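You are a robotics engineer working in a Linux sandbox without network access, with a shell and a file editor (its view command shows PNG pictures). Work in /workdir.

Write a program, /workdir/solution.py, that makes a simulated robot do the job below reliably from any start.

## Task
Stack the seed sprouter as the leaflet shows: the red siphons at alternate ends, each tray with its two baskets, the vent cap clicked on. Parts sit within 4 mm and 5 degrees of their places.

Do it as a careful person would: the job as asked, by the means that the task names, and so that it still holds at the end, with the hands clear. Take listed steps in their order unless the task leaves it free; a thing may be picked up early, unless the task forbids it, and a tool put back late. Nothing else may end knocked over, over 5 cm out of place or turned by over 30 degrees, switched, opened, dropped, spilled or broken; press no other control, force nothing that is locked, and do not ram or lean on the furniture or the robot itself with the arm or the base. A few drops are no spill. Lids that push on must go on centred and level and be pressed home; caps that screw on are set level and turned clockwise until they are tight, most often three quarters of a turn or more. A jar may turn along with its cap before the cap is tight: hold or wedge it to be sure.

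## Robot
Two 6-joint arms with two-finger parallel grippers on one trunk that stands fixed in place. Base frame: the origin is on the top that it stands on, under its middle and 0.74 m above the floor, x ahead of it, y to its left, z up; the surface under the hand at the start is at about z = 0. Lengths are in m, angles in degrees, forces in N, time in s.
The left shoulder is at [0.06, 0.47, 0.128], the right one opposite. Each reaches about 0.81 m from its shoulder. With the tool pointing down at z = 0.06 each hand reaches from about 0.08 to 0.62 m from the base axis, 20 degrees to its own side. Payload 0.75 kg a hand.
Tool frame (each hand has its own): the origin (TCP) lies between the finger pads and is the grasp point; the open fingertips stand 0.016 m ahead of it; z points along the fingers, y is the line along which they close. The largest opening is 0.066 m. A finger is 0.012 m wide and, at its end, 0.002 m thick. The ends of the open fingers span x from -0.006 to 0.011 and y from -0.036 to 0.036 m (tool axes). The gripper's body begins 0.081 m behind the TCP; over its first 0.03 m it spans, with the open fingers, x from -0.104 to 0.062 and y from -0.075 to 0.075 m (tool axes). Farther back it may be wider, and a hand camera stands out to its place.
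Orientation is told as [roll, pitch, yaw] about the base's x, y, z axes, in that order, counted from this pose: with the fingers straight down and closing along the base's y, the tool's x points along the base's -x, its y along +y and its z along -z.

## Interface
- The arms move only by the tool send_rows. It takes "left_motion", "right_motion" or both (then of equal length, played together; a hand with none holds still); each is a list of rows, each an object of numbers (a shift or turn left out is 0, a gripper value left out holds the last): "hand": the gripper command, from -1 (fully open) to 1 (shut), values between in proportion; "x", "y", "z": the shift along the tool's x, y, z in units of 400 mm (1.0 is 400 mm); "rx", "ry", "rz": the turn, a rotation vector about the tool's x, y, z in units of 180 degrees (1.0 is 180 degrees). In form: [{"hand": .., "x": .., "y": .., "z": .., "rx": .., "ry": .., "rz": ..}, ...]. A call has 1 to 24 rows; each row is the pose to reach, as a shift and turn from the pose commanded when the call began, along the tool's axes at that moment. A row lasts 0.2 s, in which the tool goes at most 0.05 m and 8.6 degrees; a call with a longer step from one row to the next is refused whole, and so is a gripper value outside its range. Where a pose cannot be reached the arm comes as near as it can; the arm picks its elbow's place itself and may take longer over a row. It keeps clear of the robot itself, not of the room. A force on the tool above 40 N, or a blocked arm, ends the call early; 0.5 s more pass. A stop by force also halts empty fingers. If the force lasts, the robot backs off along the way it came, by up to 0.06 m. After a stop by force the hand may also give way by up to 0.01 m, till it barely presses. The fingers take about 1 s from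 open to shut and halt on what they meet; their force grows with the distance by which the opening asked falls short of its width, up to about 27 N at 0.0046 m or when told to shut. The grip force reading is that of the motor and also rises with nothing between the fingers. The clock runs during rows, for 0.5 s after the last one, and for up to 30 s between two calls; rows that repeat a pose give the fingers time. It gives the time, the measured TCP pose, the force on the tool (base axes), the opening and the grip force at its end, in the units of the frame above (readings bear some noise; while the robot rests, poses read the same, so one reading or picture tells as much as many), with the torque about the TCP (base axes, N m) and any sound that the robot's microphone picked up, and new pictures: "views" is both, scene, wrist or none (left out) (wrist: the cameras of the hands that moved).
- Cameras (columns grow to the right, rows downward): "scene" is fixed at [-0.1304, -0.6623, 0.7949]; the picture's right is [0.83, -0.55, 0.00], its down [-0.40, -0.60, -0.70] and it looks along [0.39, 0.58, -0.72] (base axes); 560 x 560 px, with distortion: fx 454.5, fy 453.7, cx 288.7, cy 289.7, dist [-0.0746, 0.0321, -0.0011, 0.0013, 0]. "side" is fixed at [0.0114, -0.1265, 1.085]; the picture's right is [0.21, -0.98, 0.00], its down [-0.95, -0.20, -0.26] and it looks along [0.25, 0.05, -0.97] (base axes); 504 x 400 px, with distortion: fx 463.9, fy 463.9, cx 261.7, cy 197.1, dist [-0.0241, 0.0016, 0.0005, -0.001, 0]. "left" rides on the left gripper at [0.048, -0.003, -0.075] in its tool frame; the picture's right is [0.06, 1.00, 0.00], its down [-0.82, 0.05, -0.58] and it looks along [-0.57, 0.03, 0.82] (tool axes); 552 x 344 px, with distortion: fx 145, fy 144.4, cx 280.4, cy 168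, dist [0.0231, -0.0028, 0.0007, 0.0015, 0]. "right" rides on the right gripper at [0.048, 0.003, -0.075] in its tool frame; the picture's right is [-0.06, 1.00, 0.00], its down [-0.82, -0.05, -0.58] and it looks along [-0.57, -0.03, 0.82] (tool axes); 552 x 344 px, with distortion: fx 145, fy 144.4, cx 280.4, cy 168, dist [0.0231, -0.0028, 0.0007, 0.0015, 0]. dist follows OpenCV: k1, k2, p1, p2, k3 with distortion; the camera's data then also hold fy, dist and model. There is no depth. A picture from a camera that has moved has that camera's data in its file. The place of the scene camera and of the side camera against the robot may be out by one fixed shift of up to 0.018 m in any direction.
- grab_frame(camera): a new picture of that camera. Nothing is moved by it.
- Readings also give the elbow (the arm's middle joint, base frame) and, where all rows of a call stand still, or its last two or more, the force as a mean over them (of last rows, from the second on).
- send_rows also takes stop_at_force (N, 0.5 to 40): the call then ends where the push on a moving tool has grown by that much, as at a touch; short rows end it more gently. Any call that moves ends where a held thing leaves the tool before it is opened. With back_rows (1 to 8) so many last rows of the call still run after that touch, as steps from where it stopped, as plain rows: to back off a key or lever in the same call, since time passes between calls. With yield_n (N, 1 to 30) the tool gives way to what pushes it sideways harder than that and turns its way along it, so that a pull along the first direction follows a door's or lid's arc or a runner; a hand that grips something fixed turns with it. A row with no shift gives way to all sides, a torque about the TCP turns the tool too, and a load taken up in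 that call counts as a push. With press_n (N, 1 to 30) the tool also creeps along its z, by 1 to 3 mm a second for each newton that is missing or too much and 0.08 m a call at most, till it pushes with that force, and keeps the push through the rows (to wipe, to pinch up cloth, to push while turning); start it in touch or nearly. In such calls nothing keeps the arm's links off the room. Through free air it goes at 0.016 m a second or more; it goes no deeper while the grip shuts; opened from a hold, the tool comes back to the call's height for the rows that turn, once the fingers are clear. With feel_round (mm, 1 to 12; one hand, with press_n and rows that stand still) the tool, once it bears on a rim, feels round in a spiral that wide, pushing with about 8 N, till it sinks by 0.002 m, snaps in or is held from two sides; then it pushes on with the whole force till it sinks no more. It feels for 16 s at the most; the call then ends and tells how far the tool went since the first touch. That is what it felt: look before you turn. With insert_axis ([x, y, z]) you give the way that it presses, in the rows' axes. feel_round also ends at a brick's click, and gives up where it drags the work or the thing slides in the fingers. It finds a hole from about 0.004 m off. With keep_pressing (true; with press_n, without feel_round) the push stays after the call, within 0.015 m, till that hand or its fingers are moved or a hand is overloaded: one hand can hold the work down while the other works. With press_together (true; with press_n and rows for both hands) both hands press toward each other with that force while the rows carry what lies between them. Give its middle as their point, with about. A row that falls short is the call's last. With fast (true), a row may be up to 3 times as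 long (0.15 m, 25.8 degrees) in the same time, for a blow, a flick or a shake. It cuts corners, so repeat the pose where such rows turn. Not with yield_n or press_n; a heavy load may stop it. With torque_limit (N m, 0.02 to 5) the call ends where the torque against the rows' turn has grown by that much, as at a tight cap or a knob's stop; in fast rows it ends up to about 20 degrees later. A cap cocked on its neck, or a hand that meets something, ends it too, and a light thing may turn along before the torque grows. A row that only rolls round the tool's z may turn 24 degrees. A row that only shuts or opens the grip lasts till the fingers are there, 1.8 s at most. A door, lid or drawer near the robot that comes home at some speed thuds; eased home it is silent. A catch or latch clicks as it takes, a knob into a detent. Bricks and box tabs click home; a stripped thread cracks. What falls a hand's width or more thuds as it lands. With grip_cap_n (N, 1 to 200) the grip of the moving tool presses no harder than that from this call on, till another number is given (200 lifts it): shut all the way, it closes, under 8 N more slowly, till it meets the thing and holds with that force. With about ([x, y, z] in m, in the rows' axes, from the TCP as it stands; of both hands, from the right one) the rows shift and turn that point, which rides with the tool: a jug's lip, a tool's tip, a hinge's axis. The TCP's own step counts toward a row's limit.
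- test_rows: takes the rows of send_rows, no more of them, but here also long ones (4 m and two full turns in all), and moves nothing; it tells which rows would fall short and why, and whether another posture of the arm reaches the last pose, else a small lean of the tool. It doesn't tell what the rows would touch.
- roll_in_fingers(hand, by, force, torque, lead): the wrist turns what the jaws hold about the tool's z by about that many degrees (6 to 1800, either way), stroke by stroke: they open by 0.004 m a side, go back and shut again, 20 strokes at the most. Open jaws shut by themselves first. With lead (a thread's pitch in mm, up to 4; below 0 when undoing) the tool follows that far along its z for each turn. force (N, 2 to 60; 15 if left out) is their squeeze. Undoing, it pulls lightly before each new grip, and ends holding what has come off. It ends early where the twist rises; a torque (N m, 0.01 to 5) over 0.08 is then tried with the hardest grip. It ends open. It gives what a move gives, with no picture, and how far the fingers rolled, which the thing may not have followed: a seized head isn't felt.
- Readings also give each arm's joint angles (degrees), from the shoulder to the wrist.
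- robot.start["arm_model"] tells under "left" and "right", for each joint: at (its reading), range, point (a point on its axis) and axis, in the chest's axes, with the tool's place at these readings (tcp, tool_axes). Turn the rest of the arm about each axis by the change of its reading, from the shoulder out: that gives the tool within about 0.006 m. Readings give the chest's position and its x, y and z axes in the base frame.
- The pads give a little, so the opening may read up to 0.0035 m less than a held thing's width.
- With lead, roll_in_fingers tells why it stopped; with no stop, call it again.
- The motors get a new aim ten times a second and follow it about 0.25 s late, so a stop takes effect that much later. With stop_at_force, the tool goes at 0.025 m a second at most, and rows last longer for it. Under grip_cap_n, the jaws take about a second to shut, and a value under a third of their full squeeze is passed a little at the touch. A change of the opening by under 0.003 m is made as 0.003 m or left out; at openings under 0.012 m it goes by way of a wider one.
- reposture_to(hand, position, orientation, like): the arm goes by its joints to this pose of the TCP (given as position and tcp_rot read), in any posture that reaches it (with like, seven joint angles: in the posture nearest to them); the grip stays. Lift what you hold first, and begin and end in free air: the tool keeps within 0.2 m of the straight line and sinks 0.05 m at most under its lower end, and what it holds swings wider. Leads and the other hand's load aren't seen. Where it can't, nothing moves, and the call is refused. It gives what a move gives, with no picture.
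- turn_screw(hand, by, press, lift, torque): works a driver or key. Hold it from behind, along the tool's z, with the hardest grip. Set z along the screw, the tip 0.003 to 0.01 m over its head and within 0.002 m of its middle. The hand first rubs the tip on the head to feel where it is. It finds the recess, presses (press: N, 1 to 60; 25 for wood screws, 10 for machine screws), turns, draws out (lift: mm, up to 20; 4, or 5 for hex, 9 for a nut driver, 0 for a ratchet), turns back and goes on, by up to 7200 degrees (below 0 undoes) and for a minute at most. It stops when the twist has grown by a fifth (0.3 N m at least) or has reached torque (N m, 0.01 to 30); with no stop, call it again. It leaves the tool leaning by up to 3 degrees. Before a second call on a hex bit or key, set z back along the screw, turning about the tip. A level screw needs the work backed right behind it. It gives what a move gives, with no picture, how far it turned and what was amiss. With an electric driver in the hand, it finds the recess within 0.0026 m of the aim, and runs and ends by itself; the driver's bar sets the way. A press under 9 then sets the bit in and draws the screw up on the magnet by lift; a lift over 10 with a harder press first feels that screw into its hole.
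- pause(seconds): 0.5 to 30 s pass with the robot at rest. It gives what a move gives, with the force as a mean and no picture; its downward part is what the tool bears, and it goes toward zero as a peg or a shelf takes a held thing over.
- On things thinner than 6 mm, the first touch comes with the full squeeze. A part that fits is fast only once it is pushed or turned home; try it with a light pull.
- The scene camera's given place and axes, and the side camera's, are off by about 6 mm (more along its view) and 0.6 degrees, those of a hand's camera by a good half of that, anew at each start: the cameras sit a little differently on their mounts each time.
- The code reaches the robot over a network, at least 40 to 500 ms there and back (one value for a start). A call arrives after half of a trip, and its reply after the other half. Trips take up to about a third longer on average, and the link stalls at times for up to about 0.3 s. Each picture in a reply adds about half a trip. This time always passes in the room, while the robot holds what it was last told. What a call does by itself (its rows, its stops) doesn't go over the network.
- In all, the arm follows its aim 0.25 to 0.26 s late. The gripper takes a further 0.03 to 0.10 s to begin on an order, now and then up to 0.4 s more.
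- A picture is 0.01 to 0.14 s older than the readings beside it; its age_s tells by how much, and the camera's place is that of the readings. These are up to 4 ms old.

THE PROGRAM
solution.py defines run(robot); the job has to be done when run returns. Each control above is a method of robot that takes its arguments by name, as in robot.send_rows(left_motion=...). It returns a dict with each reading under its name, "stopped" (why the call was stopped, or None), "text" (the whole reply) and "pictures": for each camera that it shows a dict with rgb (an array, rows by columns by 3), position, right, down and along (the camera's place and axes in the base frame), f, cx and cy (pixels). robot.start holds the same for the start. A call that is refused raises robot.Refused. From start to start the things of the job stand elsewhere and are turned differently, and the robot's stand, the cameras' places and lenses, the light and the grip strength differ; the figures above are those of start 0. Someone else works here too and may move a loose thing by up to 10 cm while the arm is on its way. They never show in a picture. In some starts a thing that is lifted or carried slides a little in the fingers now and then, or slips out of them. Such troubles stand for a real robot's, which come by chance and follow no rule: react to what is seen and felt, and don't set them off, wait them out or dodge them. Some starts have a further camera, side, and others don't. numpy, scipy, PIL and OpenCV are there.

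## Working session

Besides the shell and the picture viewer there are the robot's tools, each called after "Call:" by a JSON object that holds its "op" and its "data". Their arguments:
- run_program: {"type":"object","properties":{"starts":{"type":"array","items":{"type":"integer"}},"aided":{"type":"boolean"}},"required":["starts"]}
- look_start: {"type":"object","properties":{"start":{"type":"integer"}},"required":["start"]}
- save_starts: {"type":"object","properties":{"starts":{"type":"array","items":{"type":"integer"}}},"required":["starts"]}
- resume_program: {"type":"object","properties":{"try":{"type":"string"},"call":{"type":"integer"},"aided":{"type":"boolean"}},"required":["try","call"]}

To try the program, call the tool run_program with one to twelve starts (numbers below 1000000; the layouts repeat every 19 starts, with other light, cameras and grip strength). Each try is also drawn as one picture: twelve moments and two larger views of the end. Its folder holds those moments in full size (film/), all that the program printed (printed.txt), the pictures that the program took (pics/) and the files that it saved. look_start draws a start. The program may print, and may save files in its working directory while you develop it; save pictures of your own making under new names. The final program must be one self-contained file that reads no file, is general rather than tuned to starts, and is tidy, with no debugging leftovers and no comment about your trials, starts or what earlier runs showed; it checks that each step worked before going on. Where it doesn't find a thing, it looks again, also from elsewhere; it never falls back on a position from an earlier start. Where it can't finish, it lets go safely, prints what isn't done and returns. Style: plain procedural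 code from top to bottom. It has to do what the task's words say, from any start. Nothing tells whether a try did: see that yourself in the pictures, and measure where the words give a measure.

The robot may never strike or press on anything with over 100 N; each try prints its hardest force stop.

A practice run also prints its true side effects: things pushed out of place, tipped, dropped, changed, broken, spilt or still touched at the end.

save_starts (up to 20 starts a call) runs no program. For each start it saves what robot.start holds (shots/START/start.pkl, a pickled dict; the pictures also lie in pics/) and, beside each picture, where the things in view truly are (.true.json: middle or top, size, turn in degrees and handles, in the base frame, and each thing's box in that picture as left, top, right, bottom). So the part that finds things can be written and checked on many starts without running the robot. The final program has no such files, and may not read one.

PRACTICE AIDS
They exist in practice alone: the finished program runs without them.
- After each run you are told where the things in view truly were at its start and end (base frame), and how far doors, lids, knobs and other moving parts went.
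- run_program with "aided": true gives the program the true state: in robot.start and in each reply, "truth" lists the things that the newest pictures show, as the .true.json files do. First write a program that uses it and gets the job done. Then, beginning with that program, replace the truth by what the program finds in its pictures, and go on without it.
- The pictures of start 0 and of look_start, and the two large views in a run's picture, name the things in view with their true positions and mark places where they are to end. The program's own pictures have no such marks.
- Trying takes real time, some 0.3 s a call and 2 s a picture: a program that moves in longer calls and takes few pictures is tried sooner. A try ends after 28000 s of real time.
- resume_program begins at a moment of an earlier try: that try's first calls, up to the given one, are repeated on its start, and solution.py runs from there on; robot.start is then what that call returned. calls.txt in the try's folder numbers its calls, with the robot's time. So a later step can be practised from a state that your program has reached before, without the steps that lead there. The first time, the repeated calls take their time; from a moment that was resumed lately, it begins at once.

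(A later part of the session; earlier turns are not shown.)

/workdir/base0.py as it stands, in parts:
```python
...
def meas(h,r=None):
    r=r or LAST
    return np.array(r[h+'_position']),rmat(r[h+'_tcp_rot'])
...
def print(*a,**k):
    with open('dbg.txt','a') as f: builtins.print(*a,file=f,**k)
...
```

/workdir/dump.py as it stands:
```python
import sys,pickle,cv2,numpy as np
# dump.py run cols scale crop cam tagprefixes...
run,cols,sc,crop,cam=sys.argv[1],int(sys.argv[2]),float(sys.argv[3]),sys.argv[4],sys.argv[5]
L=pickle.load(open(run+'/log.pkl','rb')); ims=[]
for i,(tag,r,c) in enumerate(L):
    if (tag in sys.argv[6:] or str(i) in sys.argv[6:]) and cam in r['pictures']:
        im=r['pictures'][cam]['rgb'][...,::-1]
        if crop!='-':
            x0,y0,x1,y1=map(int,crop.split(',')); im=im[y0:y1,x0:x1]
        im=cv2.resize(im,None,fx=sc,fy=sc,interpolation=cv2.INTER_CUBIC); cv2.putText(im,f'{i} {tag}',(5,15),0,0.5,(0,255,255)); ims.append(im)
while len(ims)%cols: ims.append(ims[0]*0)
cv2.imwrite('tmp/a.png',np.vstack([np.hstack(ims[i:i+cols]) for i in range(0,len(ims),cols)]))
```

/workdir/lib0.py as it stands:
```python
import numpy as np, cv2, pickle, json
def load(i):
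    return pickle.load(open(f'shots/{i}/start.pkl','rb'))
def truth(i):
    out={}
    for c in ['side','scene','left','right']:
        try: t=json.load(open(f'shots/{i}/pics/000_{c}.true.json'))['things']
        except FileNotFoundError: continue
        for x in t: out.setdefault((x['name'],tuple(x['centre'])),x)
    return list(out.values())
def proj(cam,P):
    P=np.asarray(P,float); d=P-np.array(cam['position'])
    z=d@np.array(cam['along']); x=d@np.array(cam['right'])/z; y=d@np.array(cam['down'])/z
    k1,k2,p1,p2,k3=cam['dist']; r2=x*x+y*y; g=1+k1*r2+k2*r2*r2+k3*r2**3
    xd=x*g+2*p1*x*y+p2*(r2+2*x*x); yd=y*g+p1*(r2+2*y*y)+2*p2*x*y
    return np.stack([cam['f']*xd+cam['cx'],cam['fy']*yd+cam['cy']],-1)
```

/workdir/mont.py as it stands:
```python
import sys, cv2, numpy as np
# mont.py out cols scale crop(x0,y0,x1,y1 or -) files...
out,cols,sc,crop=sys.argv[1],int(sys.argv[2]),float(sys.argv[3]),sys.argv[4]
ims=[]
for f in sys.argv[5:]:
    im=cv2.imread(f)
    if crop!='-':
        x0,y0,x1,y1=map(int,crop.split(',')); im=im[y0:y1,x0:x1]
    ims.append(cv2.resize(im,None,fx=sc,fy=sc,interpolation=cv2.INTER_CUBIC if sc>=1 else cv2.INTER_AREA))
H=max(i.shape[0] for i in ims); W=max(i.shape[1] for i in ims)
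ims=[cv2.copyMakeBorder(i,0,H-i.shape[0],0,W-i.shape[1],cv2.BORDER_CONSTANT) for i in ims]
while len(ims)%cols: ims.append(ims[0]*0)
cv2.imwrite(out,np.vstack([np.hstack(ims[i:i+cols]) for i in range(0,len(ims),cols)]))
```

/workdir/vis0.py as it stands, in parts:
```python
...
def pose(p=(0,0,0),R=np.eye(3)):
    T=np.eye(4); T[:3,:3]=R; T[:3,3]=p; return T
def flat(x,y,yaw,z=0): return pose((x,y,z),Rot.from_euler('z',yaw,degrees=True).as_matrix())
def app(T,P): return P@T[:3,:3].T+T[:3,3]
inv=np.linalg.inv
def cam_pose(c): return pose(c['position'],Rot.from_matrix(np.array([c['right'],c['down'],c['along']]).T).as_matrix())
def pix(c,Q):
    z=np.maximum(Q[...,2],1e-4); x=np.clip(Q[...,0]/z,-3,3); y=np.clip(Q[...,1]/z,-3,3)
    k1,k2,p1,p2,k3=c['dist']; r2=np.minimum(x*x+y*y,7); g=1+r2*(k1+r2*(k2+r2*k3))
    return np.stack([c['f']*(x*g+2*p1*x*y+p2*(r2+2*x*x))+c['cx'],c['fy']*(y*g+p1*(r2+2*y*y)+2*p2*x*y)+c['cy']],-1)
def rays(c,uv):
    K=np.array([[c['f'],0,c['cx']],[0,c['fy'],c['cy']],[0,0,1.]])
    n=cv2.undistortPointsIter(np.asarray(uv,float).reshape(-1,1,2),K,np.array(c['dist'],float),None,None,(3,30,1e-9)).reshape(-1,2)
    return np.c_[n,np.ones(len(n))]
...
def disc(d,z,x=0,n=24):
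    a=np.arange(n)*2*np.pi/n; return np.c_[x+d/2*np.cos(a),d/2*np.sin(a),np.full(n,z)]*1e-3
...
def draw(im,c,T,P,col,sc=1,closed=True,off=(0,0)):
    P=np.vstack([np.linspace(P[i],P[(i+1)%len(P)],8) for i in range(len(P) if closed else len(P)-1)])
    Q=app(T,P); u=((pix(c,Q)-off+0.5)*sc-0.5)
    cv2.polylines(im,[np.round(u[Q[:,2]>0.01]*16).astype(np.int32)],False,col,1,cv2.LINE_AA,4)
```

View /workdir/start0/pics/000_scene.png

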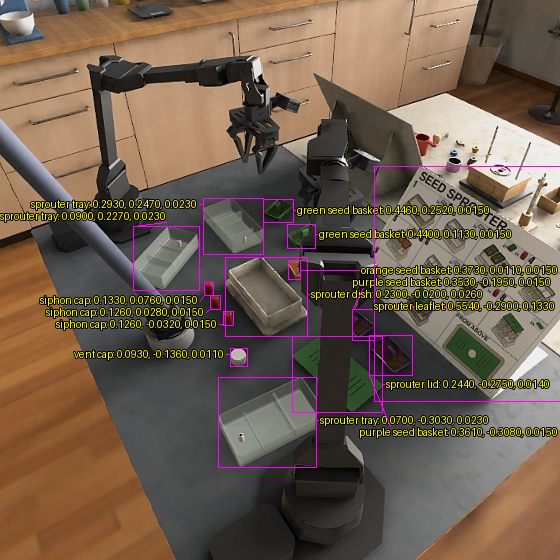

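```bash
cd /workdir && python -c "
import pickle
for run in ('004_start0','006_start0','007_start0'):
    L=pickle.load(open(f'runs/{run}/log.pkl','rb'))
    print(run,[(i,t,list(r['pictures'])) for i,(t,r,c) in enumerate(L) if r['pictures']][:60])
"; python mont.py tmp/a.png 2 1.5 - start0/pics/000_left.png start0/pics/000_right.png shots/3/pics/000_left.png shots/3/pics/000_right.png; cat shots/0/pics/000_side.true.json | head -c 2500
```

```text
004_start0 [(0, 'start', ['scene', 'right', 'left', 'side']), (2, 'tray', ['left']), (3, 'tray', ['left']), (4, 'tray', ['left']), (5, 'tray', ['left']), (6, 'basket', ['left']), (7, 'basket', ['left']), (8, 'basket', ['left']), (10, 'dish', ['left']), (12, 'siphon', ['left']), (15, 'lid', ['right']), (17, 'cap', ['right']), (18, 'cap', ['scene', 'right'])]
006_start0 [(0, 'start', ['scene', 'right', 'left', 'side']), (4, 'still', ['left']), (6, 'still', ['left']), (8, 'still', ['left']), (10, 'still', ['left']), (12, 'still', ['left']), (14, 'still', ['left']), (16, 'still', ['left']), (18, 'still', ['left']), (20, 'still', ['left']), (22, 'still', ['left']), (23, 'zero', ['left']), (24, 'zero', ['left']), (25, 'zero', ['left']), (26, 'zero', ['left']), (27, 'zero', ['left']), (28, 'zero', ['left']), (29, 'zero', ['left']), (30, 'zero', ['left']), (31, 'zero', ['left']), (32, 'zero', ['left']), (35, 'pre', ['left']), (37, 'at', ['left']), (38, 'grip', ['left']), (39, 'lifted', ['scene', 'left']), (40, 'lifted', ['scene', 'left']), (41, 'side', ['right']), (42, 'side', ['right']), (43, 'side', ['right']), (44, 'side', ['right']), (51, 'over', ['left']), (57, 'over', ['left']), (63, 'over', ['left'])]
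007_start0 [(0, 'start', ['scene', 'right', 'left', 'side']), (4, 'locleft', ['left']), (5, 'locleft', ['left']), (6, 'locleft', ['left']), (7, 'locleft', ['left']), (8, 'locleft', ['left']), (9, 'locleft', ['left']), (10, 'locleft', ['left']), (11, 'locleft', ['left']), (12, 'locleft', ['left']), (13, 'locleft', ['left']), (14, 'locleft', ['left']), (15, 'locleft', ['left']), (16, 'locleft', ['left']), (17, 'locleft', ['left']), (18, 'locleft', ['left']), (19, 'locleft', ['left']), (20, 'locleft', ['left']), (21, 'locleft', ['left']), (22, 'locleft', ['left']), (23, 'locleft', ['left']), (24, 'downleft', ['left']), (25, 'downleft', ['left']), (26, 'downleft', ['left']), (27, 'downleft', ['left']), (28, 'downleft', ['left']), (29, 'downleft', ['left']), (30, 'downleft', ['left']), (31, 'downleft', ['left']), (33, 'fingleft', ['left']), (34, 'fingleft', ['left']), (35, 'fingleft', ['left']), (36, 'fingleft', ['left']), (37, 'fingleft', ['left']), (38, 'fingleft', ['left']), (41, 'globleft', ['left']), (42, 'globleft', ['left']), (43, 'globleft', ['left']), (44, 'globleft', ['left']), (45, 'globleft', ['left']), (46, 'globleft', ['left']), (47, 'globleft', ['left']), (48, 'globleft', ['left']), (49, 'globleft', ['left']), (50, 'globleft', ['left']), (51, 'globleft', ['left']), (52, 'globleft', ['left']), (53, 'globleft', ['left']), (54, 'globleft', ['left']), (55, 'globleft', ['left']), (56, 'globleft', ['left']), (57, 'globleft', ['left']), (59, 'globleft', ['left']), (62, 'locright', ['right']), (63, 'locright', ['right']), (64, 'locright', ['right']), (65, 'locright', ['right']), (66, 'locright', ['right']), (67, 'locright', ['right']), (68, 'locright', ['right'])]
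{"time_s": 0.0, "things": [{"name": "sprouter dish", "centre": [0.23, -0.02, 0.026], "size": [0.2, 0.116, 0.052], "yaw": -90.0, "tilt": 0, "foot_top_z": [0.0, 0.052], "box": [195, 185, 286, 247]}, {"name": "sprouter tray", "centre": [0.09, 0.227, 0.023], "size": [0.176, 0.092, 0.046], "yaw": 34.0, "tilt": 0, "foot_top_z": [0.0, 0.046], "box": [87, 207, 153, 295]}, {"name": "siphon cap", "centre": [0.133, 0.076, 0.015], "size": [0.019, 0.019, 0.029], "yaw": -96.0, "tilt": 0, "foot_top_z": [0.0, 0.029], "box": [185, 242, 195, 252]}, {"name": "green seed basket", "centre": [0.446, 0.252, 0.015], "size": [0.055, 0.083, 0.03], "yaw": 113.0, "tilt": 0, "foot_top_z": [0.0, 0.03], "box": [143, 93, 165, 128]}, {"name": "green seed basket", "centre": [0.44, 0.113, 0.015], "size": [0.055, 0.083, 0.03], "yaw": -90.0, "tilt": 0, "foot_top_z": [0.0, 0.03], "box": [192, 106, 221, 141]}, {"name": "sprouter tray", "centre": [0.07, -0.303, 0.023], "size": [0.176, 0.092, 0.046], "yaw": 175.0, "tilt": 0, "foot_top_z": [0.0, 0.046], "box": [319, 265, 381, 357]}, {"name": "siphon cap", "centre": [0.126, 0.028, 0.015], "size": [0.019, 0.019, 0.029], "yaw": 156.0, "tilt": 0, "foot_top_z": [0.0, 0.029], "box": [205, 250, 215, 259]}, {"name": "orange seed basket", "centre": [0.373, 0.011, 0.015], "size": [0.055, 0.083, 0.03], "yaw": -99.0, "tilt": 0, "foot_top_z": [0.0, 0.03], "box": [224, 138, 257, 175]}, {"name": "orange seed basket", "centre": [0.393, -0.085, 0.015], "size": [0.055, 0.083, 0.03], "yaw": -122.0, "tilt": 0, "foot_top_z": [0.0, 0.03], "box": [263, 138, 297, 174]}, {"name": "sprouter tray", "centre": [0.293, 0.247, 0.023], "size": [0.176, 0.092, 0.046], "yaw": -90.0, "tilt": 0, "foot_top_z": [0.0, 0.046], "box": [92, 138, 178, 193]}, {"name": "siphon cap", "centre": [0.126, -0.032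, 0.015], "size": [0.019, 0.019, 0.029], "yaw": 75.0, "tilt": 0, "foot_top_z": [0.0, 0.029], "box": [231, 255, 240, 265]}, {"name": "purple seed basket", "centre": [0.353, -0.195, 0.015], "size": [0.055, 0.083, 0.03], "yaw": 6.0, "tilt": 0, "foot_top_z": [0.0, 0.03], "box": [305, 168, 341, 194]}, {"name": "purple seed basket", "centre": [0.361, -0.308, 0.015], "size": [0.055, 0.083, 0.03], "yaw": -1.0, "tilt": 0, "foot_top_z": [0.0, 0.03], "box": [377, 177, 390, 190]}, {"name": "sprouter lid", "centre": [0.244, -0.275, 0.014], "size": [0.176, 0.092, 0.027], "yaw": -83.0, "tilt": 0, "foot_top_z": [0.0, 0.027], "box": [310, 210, 386, 255]}, {"name": "vent cap", "centre": [0.093, -0.136, 0.011
```

View /workdir/tmp/a.png

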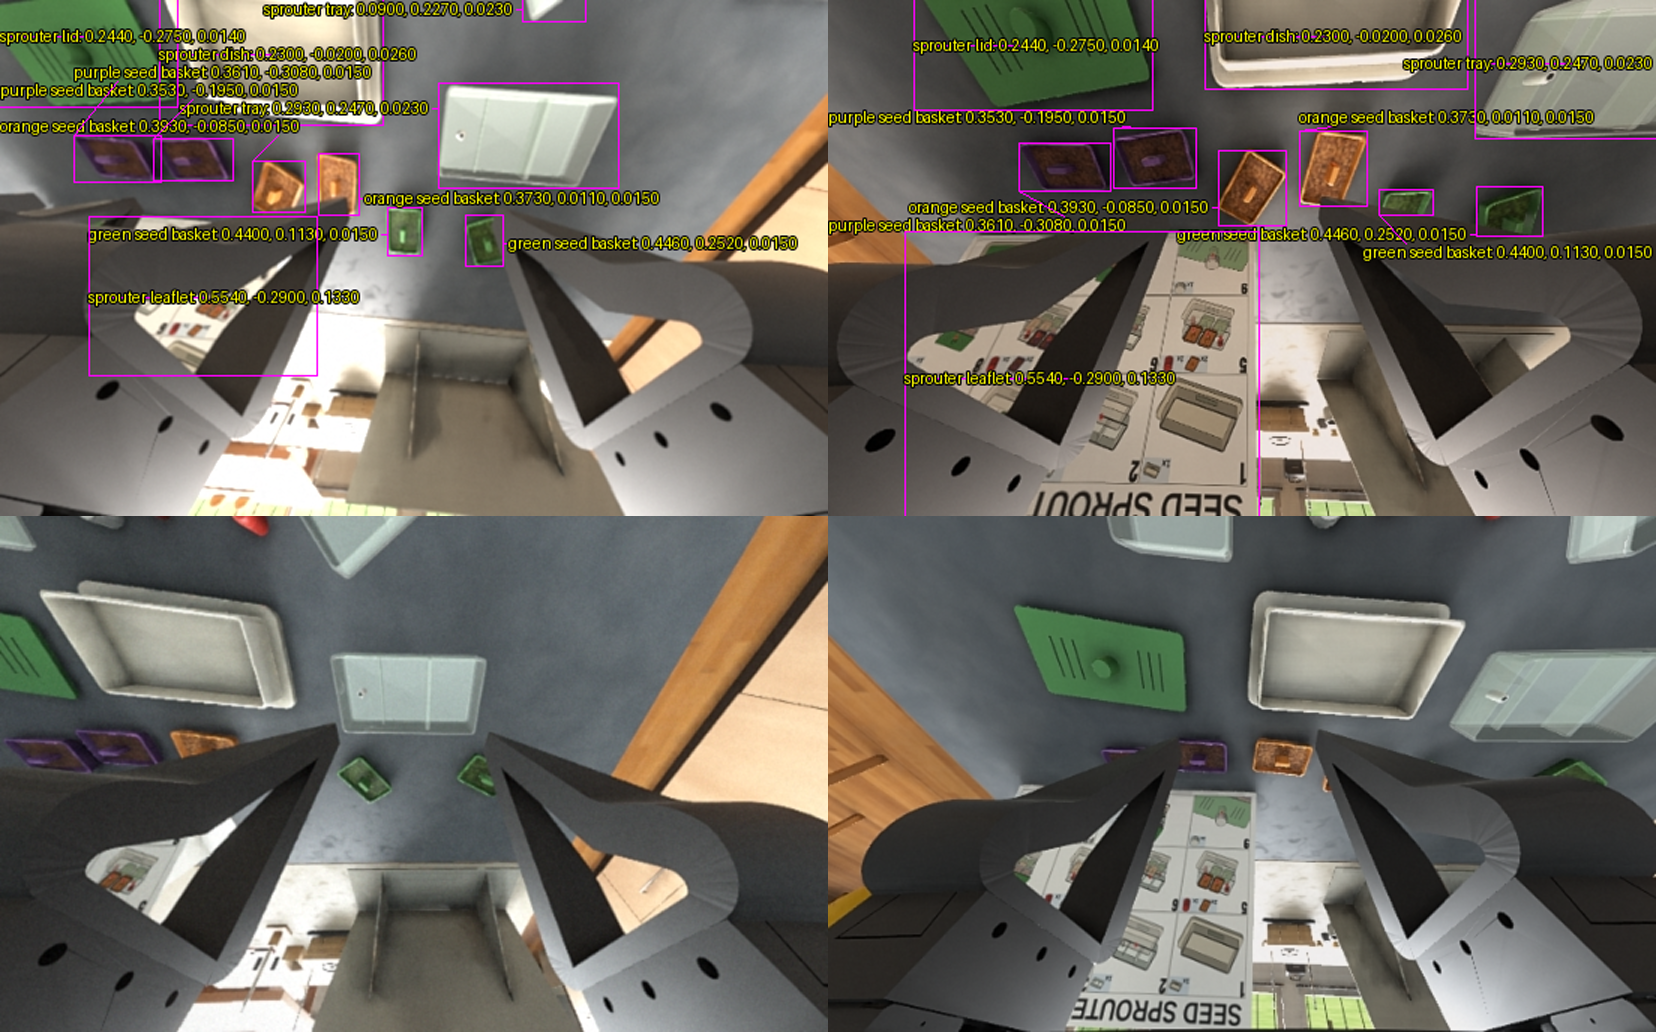

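```bash
cd /workdir && python dump.py runs/006_start0 3 1 - left 35 37 38 40 51 63 && cp tmp/a.png tmp/b.png && python dump.py runs/004_start0 3 1 - left 3 5 6 8 10 12 && python mont.py tmp/c.png 1 1 - tmp/b.png tmp/a.png
```

```text
(no output)
```

View /workdir/tmp/c.png

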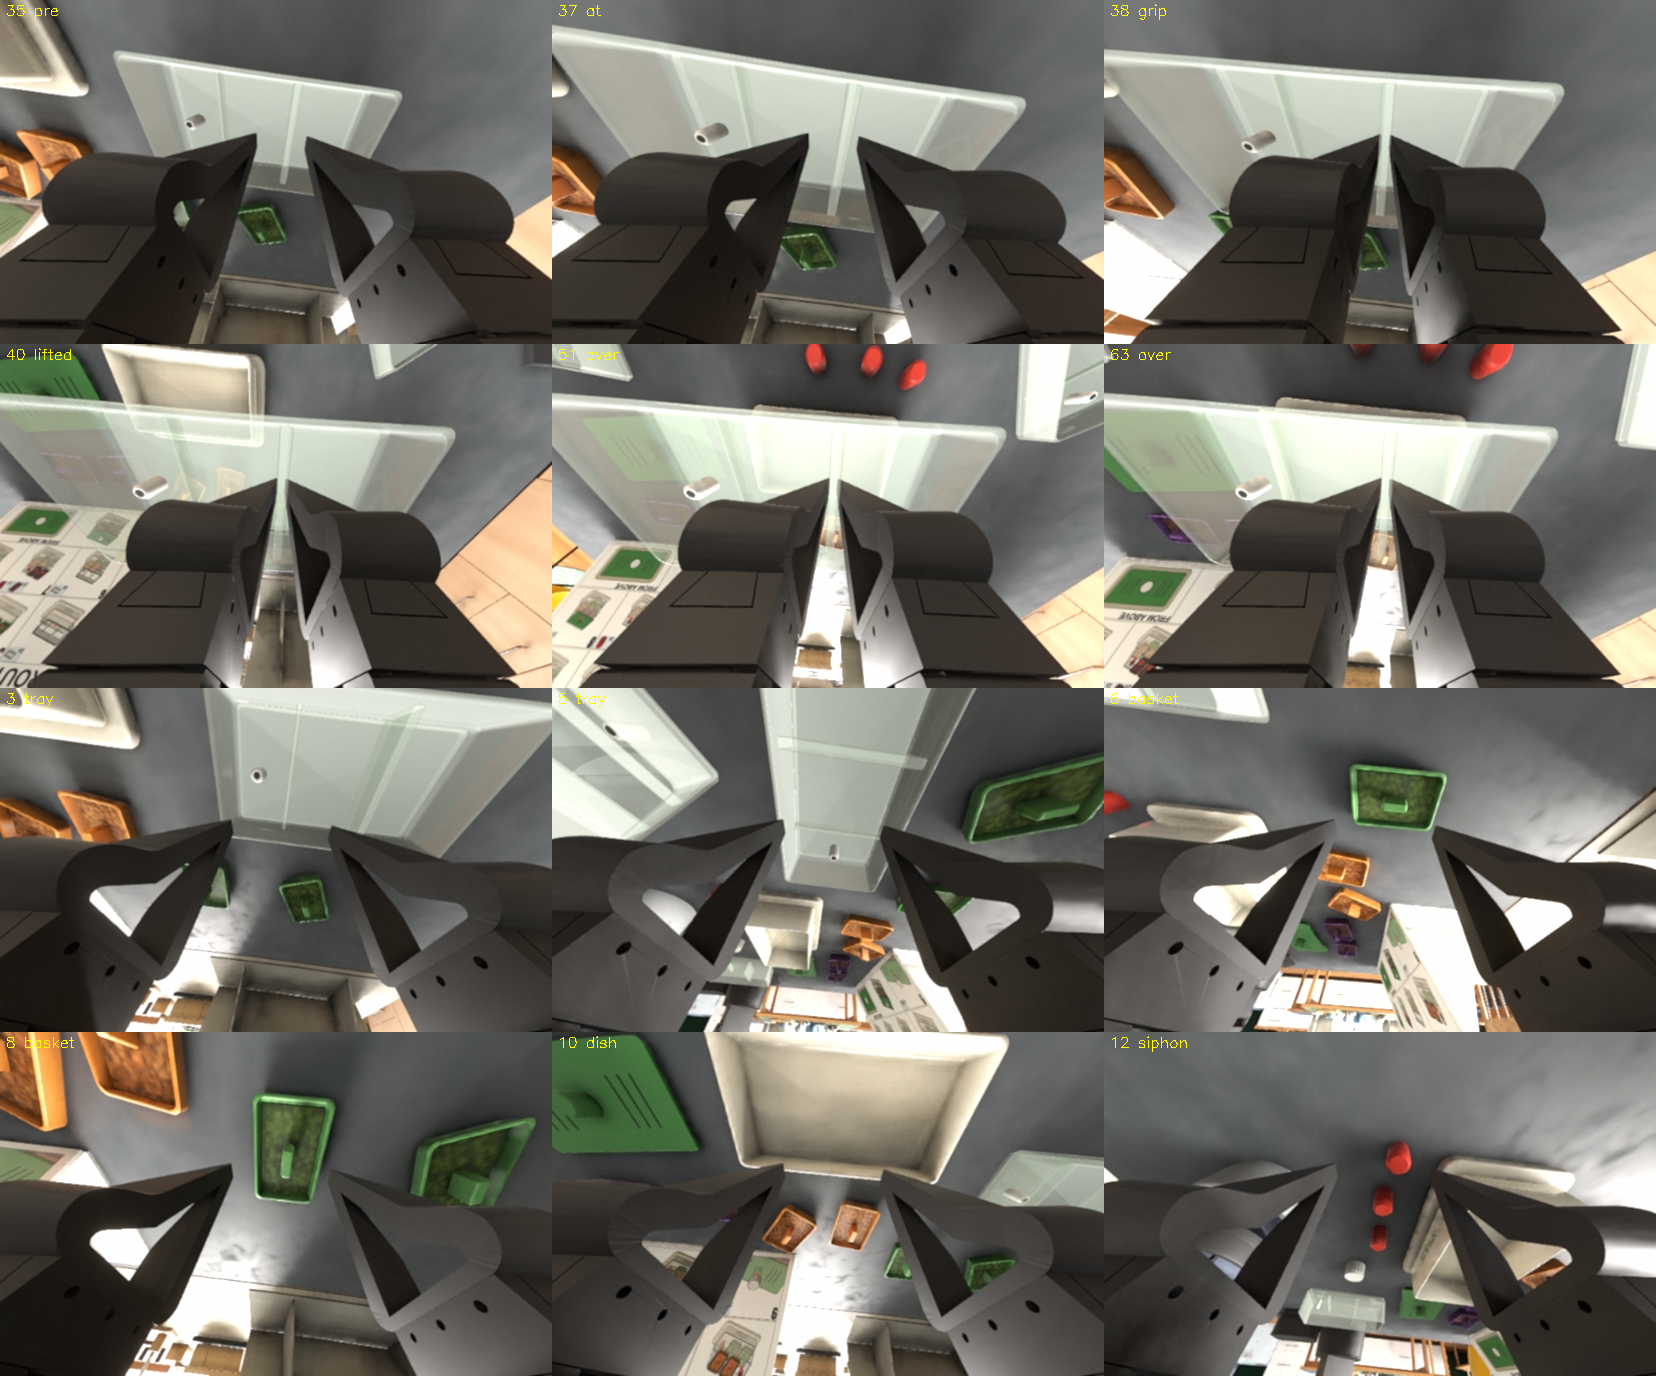

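```bash
cd /workdir && python - <<'E'
import pickle,cv2,numpy as np
L=pickle.load(open('runs/007_start0/log.pkl','rb'))
for i,(t,r,c) in enumerate(L):
    if t.startswith('fing'): print(i,t,r[t[4:]+'_width'],list(r['pictures']))
ims=[]
for i in (33,35):
    im=L[i][1]['pictures']['left']['rgb'][...,::-1]
    im=(255*(im/255.)**0.55).astype(np.uint8)[100:]
    im=cv2.resize(im,None,fx=3,fy=3,interpolation=cv2.INTER_CUBIC)
    for x in range(0,552,20): cv2.line(im,(x*3+1,0),(x*3+1,8),(0,0,255)); cv2.putText(im,str(x),(x*3-10,20),0,0.35,(0,0,255))
    for y in range(100,344,20): cv2.line(im,(0,(y-100)*3+1),(8,(y-100)*3+1),(0,0,255)); cv2.putText(im,str(y),(10,(y-100)*3+5),0,0.35,(0,0,255))
    ims.append(im)
cv2.imwrite('tmp/a.png',np.vstack(ims))
print(L[0][1]['arm_model'])
E
```

```text
33 fingleft 0.0659 ['left']
34 fingleft 0.0461 ['left']
35 fingleft 0.033 ['left']
36 fingleft 0.02 ['left']
37 fingleft 0.0061 ['left']
38 fingleft 0.0 ['left']
91 fingright 0.0659 ['right']
92 fingright 0.0461 ['right']
93 fingright 0.033 ['right']
94 fingright 0.02 ['right']
95 fingright 0.0061 ['right']
96 fingright 0.0 ['right']
{'left': {'at': [50.85, 11.72, 0.0, 69.8, -0.01, 99.19, 50.76], 'range': [[-175.0, 175.0], [-104.0, 70.0], [0.0, 0.0], [2.0, 178.0], [-175.0, 175.0], [-105.0, 126.0], [-175.0, 175.0]], 'point': [[0.06, 0.47, -0.048], [0.06, 0.47, 0.0], [0.06, 0.47, 0.0], [0.1353, 0.3775, 0.2817], [0.2602, 0.2241, 0.3112], [0.3226, 0.1474, 0.3259], [0.3218, 0.1484, 0.2212]], 'axis': [[0.0, 0.0, -1.0], [0.7755, 0.6313, 0.0], [0.0, 0.0, 0.0], [0.7755, 0.6313, 0.0], [-0.6244, 0.767, -0.1475], [0.7755, 0.6313, 0.0003], [0.0075, -0.0097, 0.9999]], 'slides': [False, False, False, False, False, False, False], 'tcp': [0.3212, 0.1494, 0.1262], 'tool_axes': [[-1.0, 0.0007, 0.0068], [0.0007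, 1.0, 0.0097], [-0.0068, 0.0097, -0.9999]]}, 'right': {'at': [53.81, 26.9, 0.0, 54.04, 0.02, 99.88, 53.64], 'range': [[-175.0, 175.0], [-104.0, 70.0], [0.0, 0.0], [2.0, 178.0], [-175.0, 175.0], [-105.0, 126.0], [-175.0, 175.0]], 'point': [[0.06, -0.47, -0.048], [0.06, -0.47, 0.0], [0.06, -0.47, 0.0], [0.1715, -0.3176, 0.2406], [0.2881, -0.1582, 0.2721], [0.3464, -0.0785, 0.2879], [0.3455, -0.0797, 0.1831]], 'axis': [[0.0, 0.0, 1.0], [-0.8071, 0.5904, 0.0], [0.0, 0.0, 0.0], [-0.8071, 0.5904, 0.0], [0.5831, 0.797, 0.1575], [-0.8071, 0.5904, 0.0003], [-0.0087, -0.0114, -0.9999]], 'slides': [False, False, False, False, False, False, False], 'tcp': [0.3448, -0.0807, 0.0881], 'tool_axes': [[-1.0, -0.0022, 0.0079], [-0.0022, 0.9999, -0.0113], [-0.0079, -0.0114, -0.9999]]}}
```

View /workdir/tmp/a.png

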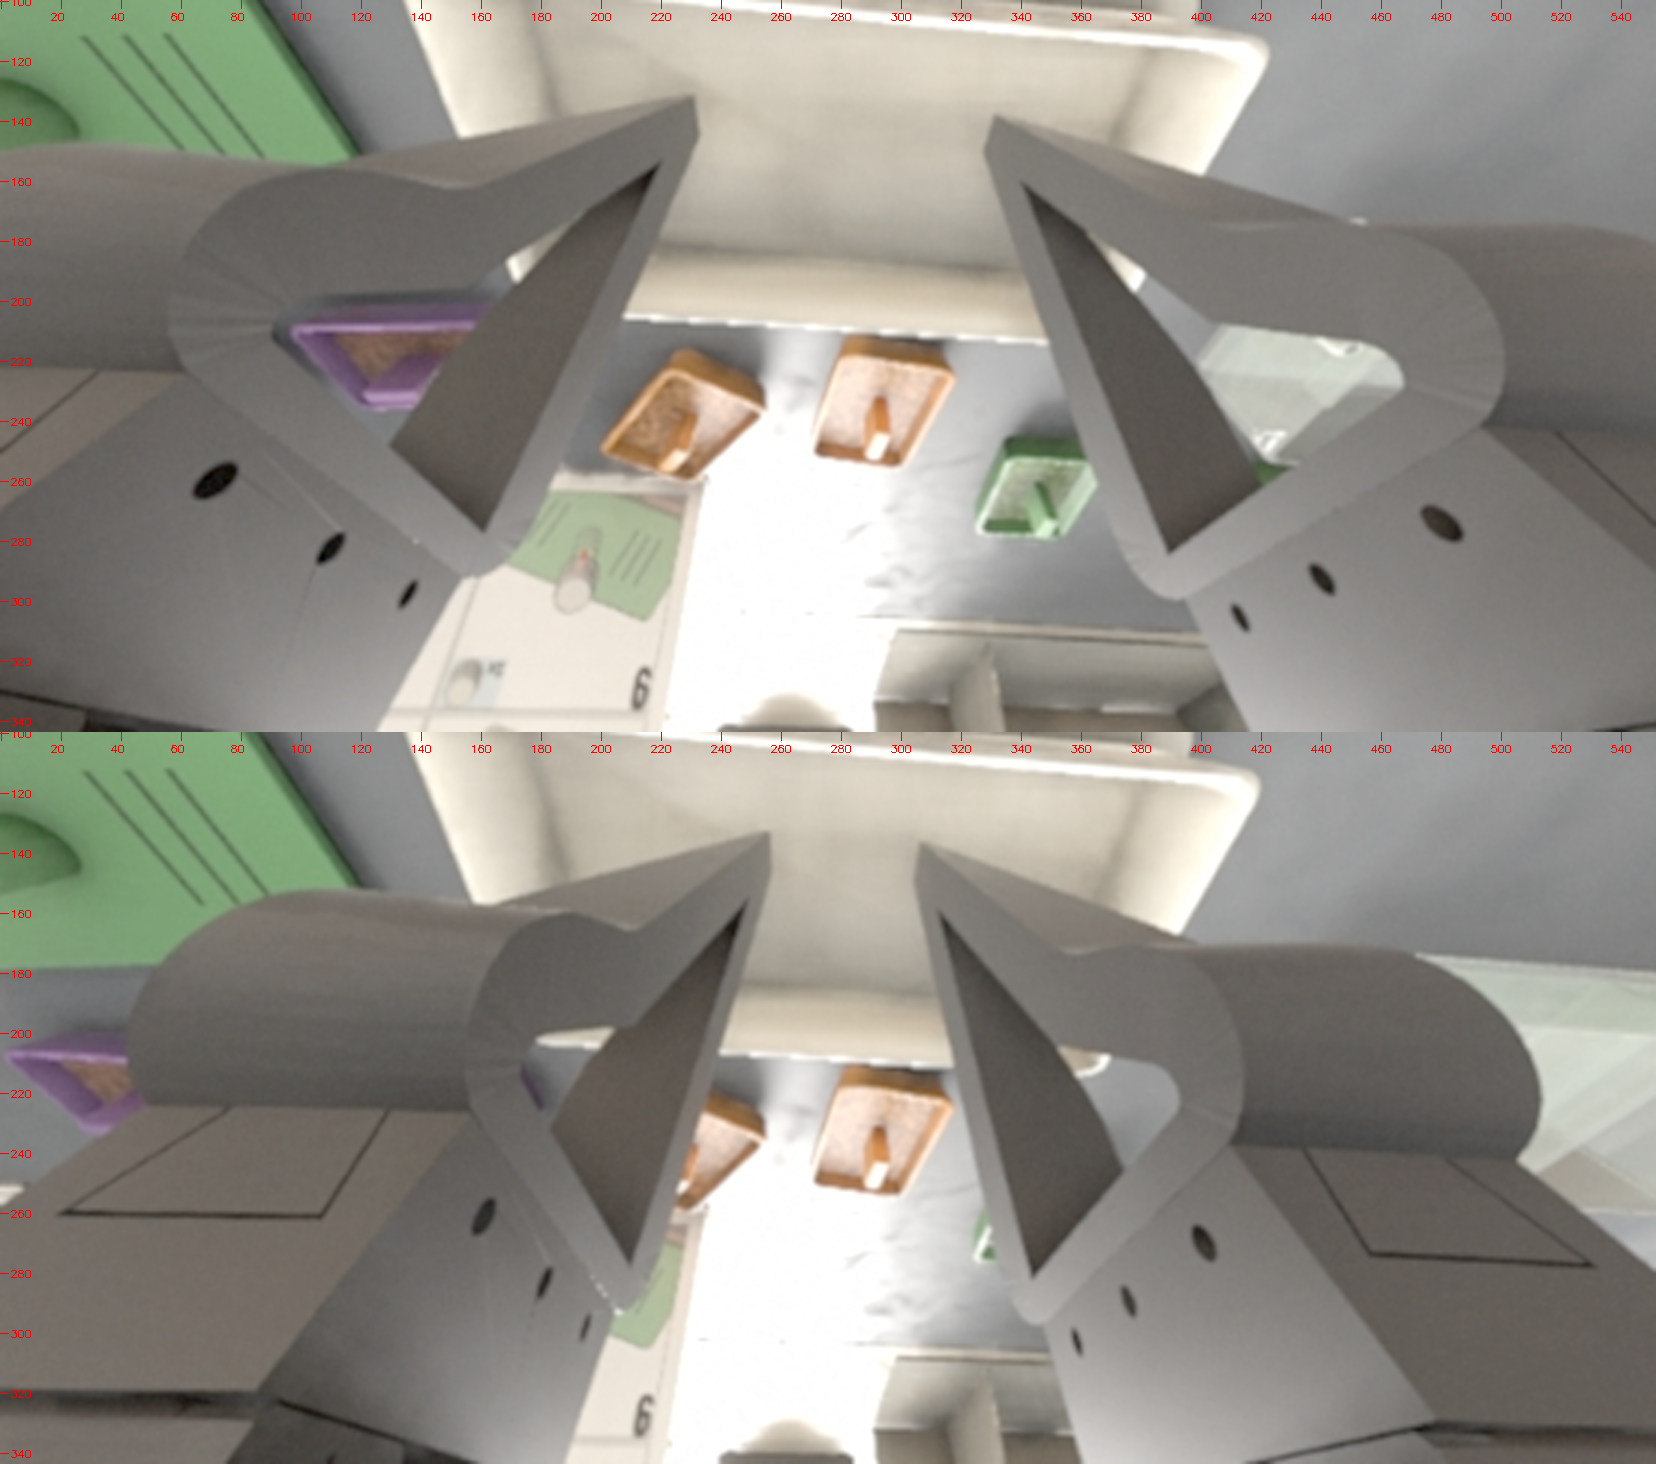

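```bash
cd /workdir && python - <<'E'
from g1 import *
import base0
L=pickle.load(open('runs/007_start0/log.pkl','rb'))
r=L[33][1]; c=r['pictures']['left']; M=inv(pose(*base0.meas('left',r)))@cam_pose(c); print(M)
P={'tip far':[(693,96),(769,832),(995,116),(919,843)],
'tip near':[(698,133),(770,868),(985,153),(914,880)],
'concave':[(470,188),(635,931),(1222,229),(1064,955)],
'cyl/base junction':[(187,372),(470,1110),(1484,427),(1230,1146)],
'cyl extreme':[(168,310),(465,1072),(1504,365),(1244,1088)],
'tri bottom':[(484,531),(630,1266),(1169,553),(1033,1278)],
'tri top':[(660,162),(750,897),(1020,181),(939,908)],
'hole1':[(215,481),(484,1217),(1441,523),(1204,1243)],
'hole3':[(408,595),(585,1327),(1241,618),(1077,1342)],
'outer junction':[None,(145,1105),None,(1518,1160)],
'outer extreme':[None,(128,1070),None,(1542,1098)],
'outer top':[None,(310,890),None,(1400,952)],
'base corner':[(465,577),(622,1315),(1185,599),(1042,1322)],
}
for k,v in P.items():
    A=[];b=[]
    for p,(w,s,o) in zip(v,((.0659,-1,0),(.033,-1,732),(.0659,1,0),(.033,1,732))):
        if p is None: continue
        d=M[:3,:3]@rays(c,[((p[0]-1)/3,(p[1]-o-1)/3+100)])[0]; d/=np.linalg.norm(d); N=np.eye(3)-np.outer(d,d)
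        # X=(x, s*(w/2+t)+y0, z)
        B=np.array([[1,0,0,0],[0,s,0,1],[0,0,1,0.]]); A.append(N@B); b.append(N@(M[:3,3]-[0,s*w/2,0]))
    A=np.vstack(A);b=np.concatenate(b); x=np.linalg.lstsq(A,b,rcond=None)[0]; print(k,x*1e3,np.abs(A@x-b).max()*1e3)
E
```

```text
[[ 0.06 -0.82 -0.57  0.05]
 [ 1.    0.05  0.04 -0.  ]
 [-0.   -0.57  0.82 -0.07]
 [ 0.    0.    0.    1.  ]]
tip far [11.56 -0.24 14.63 -0.93] 0.36159840012879585
tip near [ 2.48  0.02 15.07 -0.87] 0.597017267076466
concave [ 21.56   5.84 -38.    -1.01] 0.29817912670400404
cyl/base junction [ 21.73   7.84 -58.74  -1.18] 0.3114879518715738
cyl extreme [ 25.89   6.96 -57.73  -1.07] 0.6097113021654443
tri bottom [-14.64   7.36 -54.87  -1.12] 0.29669409357514775
tri top [ 5.19  1.76 -2.36 -0.88] 0.24675987067945263
hole1 [ 14.59   7.81 -61.72  -1.25] 0.27066905123811213
hole3 [ -9.36   7.76 -61.59  -1.21] 0.31454349804029696
outer junction [ 47.95 -16.5  -74.9   -3.9 ] 1.0408340855860843e-13
outer extreme [ 47.95 -16.5  -74.9   -3.9 ] 5.551115123125783e-14
outer top [ 47.95 -16.5  -74.9   -3.9 ] 4.163336342344337e-14
base corner [-15.04   6.81 -58.92  -1.03] 0.3562459162550838
```

```bash
cd /workdir && python - <<'E'
from g1 import *
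import base0
L=pickle.load(open('runs/007_start0/log.pkl','rb'))
r=L[33][1]; c=r['pictures']['left']; M=inv(pose(*base0.meas('left',r)))@cam_pose(c); M[1,3]+=0.00105
def ray(p,o): return M[:3,:3]@rays(c,[((p[0]-1)/3,(p[1]-o-1)/3+100)])[0]
for k,(a,b) in {'outer junction':((145,1105),(1518,1160)),'outer extreme':((128,1070),(1542,1098)),'outer top':((310,890),(1420,952)),'base':((0,1210),(1655,1260))}.items():
    A=[];B_=[]
    for p,s in ((a,-1),(b,1)):
        d=ray(p,732); d/=np.linalg.norm(d); N=np.eye(3)-np.outer(d,d); A.append(N@np.diag([1,s,1])); B_.append(N@(M[:3,3]-[0,s*.033/2,0]))
    A=np.vstack(A);b=np.concatenate(B_); x=np.linalg.lstsq(A,b,rcond=None)[0]; print(k,x*1e3,np.abs(A@x-b).max()*1e3)
for p,o,w,s in (((350,160),0,.0659,-1),((490,905),732,.033,-1),((1335,220),0,.0659,1),((1190,940),732,.033,1),((520,128),0,.0659,-1)):
    d=ray(p,o); n=np.array([1,0,0.19]); t=(0.0115+0.19*0.0146-n@M[:3,3])/(n@d); X=M[:3,3]+t*d; print(X[0]*1e3,(X[1]*s-w/2)*1e3,X[2]*1e3)
E
python - <<'E'
import cv2,numpy as np
ims=[]
for i in (0,2,5,7,11,14):
    ims.append(cv2.imread(f'/workdir/shots/{i}/pics/000_scene.png'))
H=max(i.shape[0] for i in ims);W=max(i.shape[1] for i in ims)
ims=[cv2.copyMakeBorder(i,0,H-i.shape[0],0,W-i.shape[1],0) for i in ims]
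cv2.imwrite('/workdir/tmp/a.png',np.vstack([np.hstack(ims[:3]),np.hstack(ims[3:])]))
E
```

```text
outer junction [ 22.42  25.36 -59.21] 0.19484016583835861
outer extreme [ 31.33  14.62 -62.32] 0.5070243610194869
outer top [ 36.45  10.03 -57.03] 0.15188217875407306
base [ 24.5   22.01 -65.54] 0.11374691240209622
20.14859794443992 23.755448689960968 -30.91893654968377
20.488406920844422 23.911598038372873 -32.70740484654958
20.794151272724356 22.019851412067048 -34.31658564591766
20.521977608724253 23.061740173040274 -32.88409267749605
17.08586881537297 15.92373110008389 -14.799309554594554
```

View /workdir/tmp/a.png

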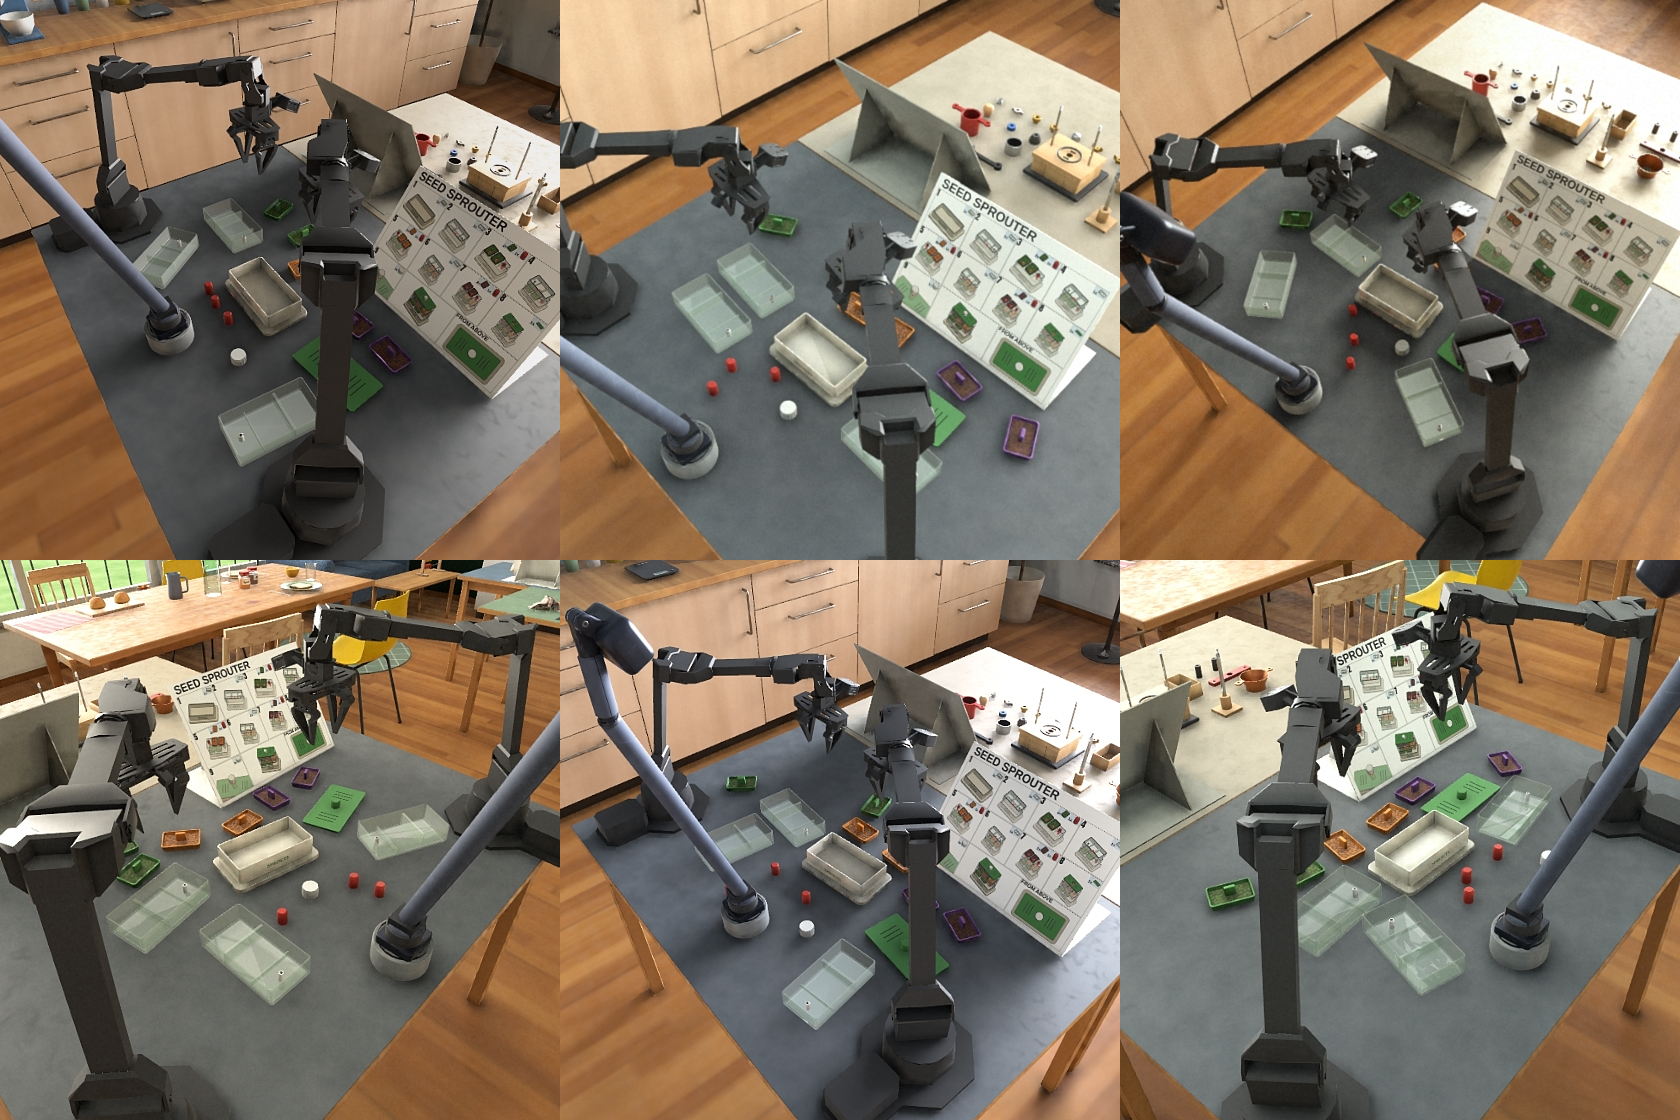

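```bash
cd /workdir && python - <<'E'
from g1 import *
import lib0
ims=[];im2=[]
for i in (0,2,5,7,11,14,3,16):
    s=lib0.load(i); c=s['pictures']['scene']; C=inv(cam_pose(c)); im=cv2.resize(c['rgb'][...,::-1],None,fx=2,fy=2,interpolation=cv2.INTER_CUBIC)
    draw(im,c,C,disc(100,0),(0,255,0),2); draw(im,c,C,disc(100,40),(0,255,255),2); draw(im,c,C,np.array([[0,0,0],[0,0,.1],[0,0,.3]]),(0,0,255),2,closed=False)
    draw(im,c,C,np.array([[0,0,.07],[-.1,0,.17],[-.3,0,.37]]),(255,0,255),2,closed=False)
    t=[t for t in lib0.truth(i) if 'leaf' in t['name']][0]; T=C@flat(t['centre'][0],t['centre'][1],t['yaw'])
    draw(im,c,T,np.array([[-.21,-.0965,0],[.21,-.0965,0],[.21,0,.265],[-.21,0,.265]]),(0,0,255),2); draw(im,c,T,np.array([[-.21,-.0965,0],[.21,-.0965,0],[.21,.0965,0],[-.21,.0965,0]]),(255,0,0),2)
    u=(pix(c,app(C,np.array([[0,0,.12]])))[0]*2).astype(int); p=cv2.copyMakeBorder(im,300,300,300,300,0); ims.append(p[u[1]+100:u[1]+500,u[0]+100:u[0]+500])
    u=(pix(c,app(T,np.array([[0,0,.12]])))[0]*2).astype(int); im2.append(cv2.resize(p[u[1]+20:u[1]+580,u[0]+20:u[0]+580],(400,400)))
cv2.imwrite('tmp/a.png',np.vstack([np.hstack(ims[:4]),np.hstack(ims[4:]),np.hstack(im2[:4]),np.hstack(im2[4:])]))
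print(c['position'],c['right'],s['left_position'],s['left_tcp_rot'],s['pictures']['left']['right'],s['pictures']['left']['position'])
E
```

```text
[ 0.08 -0.52  0.92] [ 0.9  -0.43  0.  ] [0.4386, 0.3437, 0.2173] [0.2, 0.7, 0.0] [-0.06  1.    0.  ] [0.39 0.34 0.29]
```

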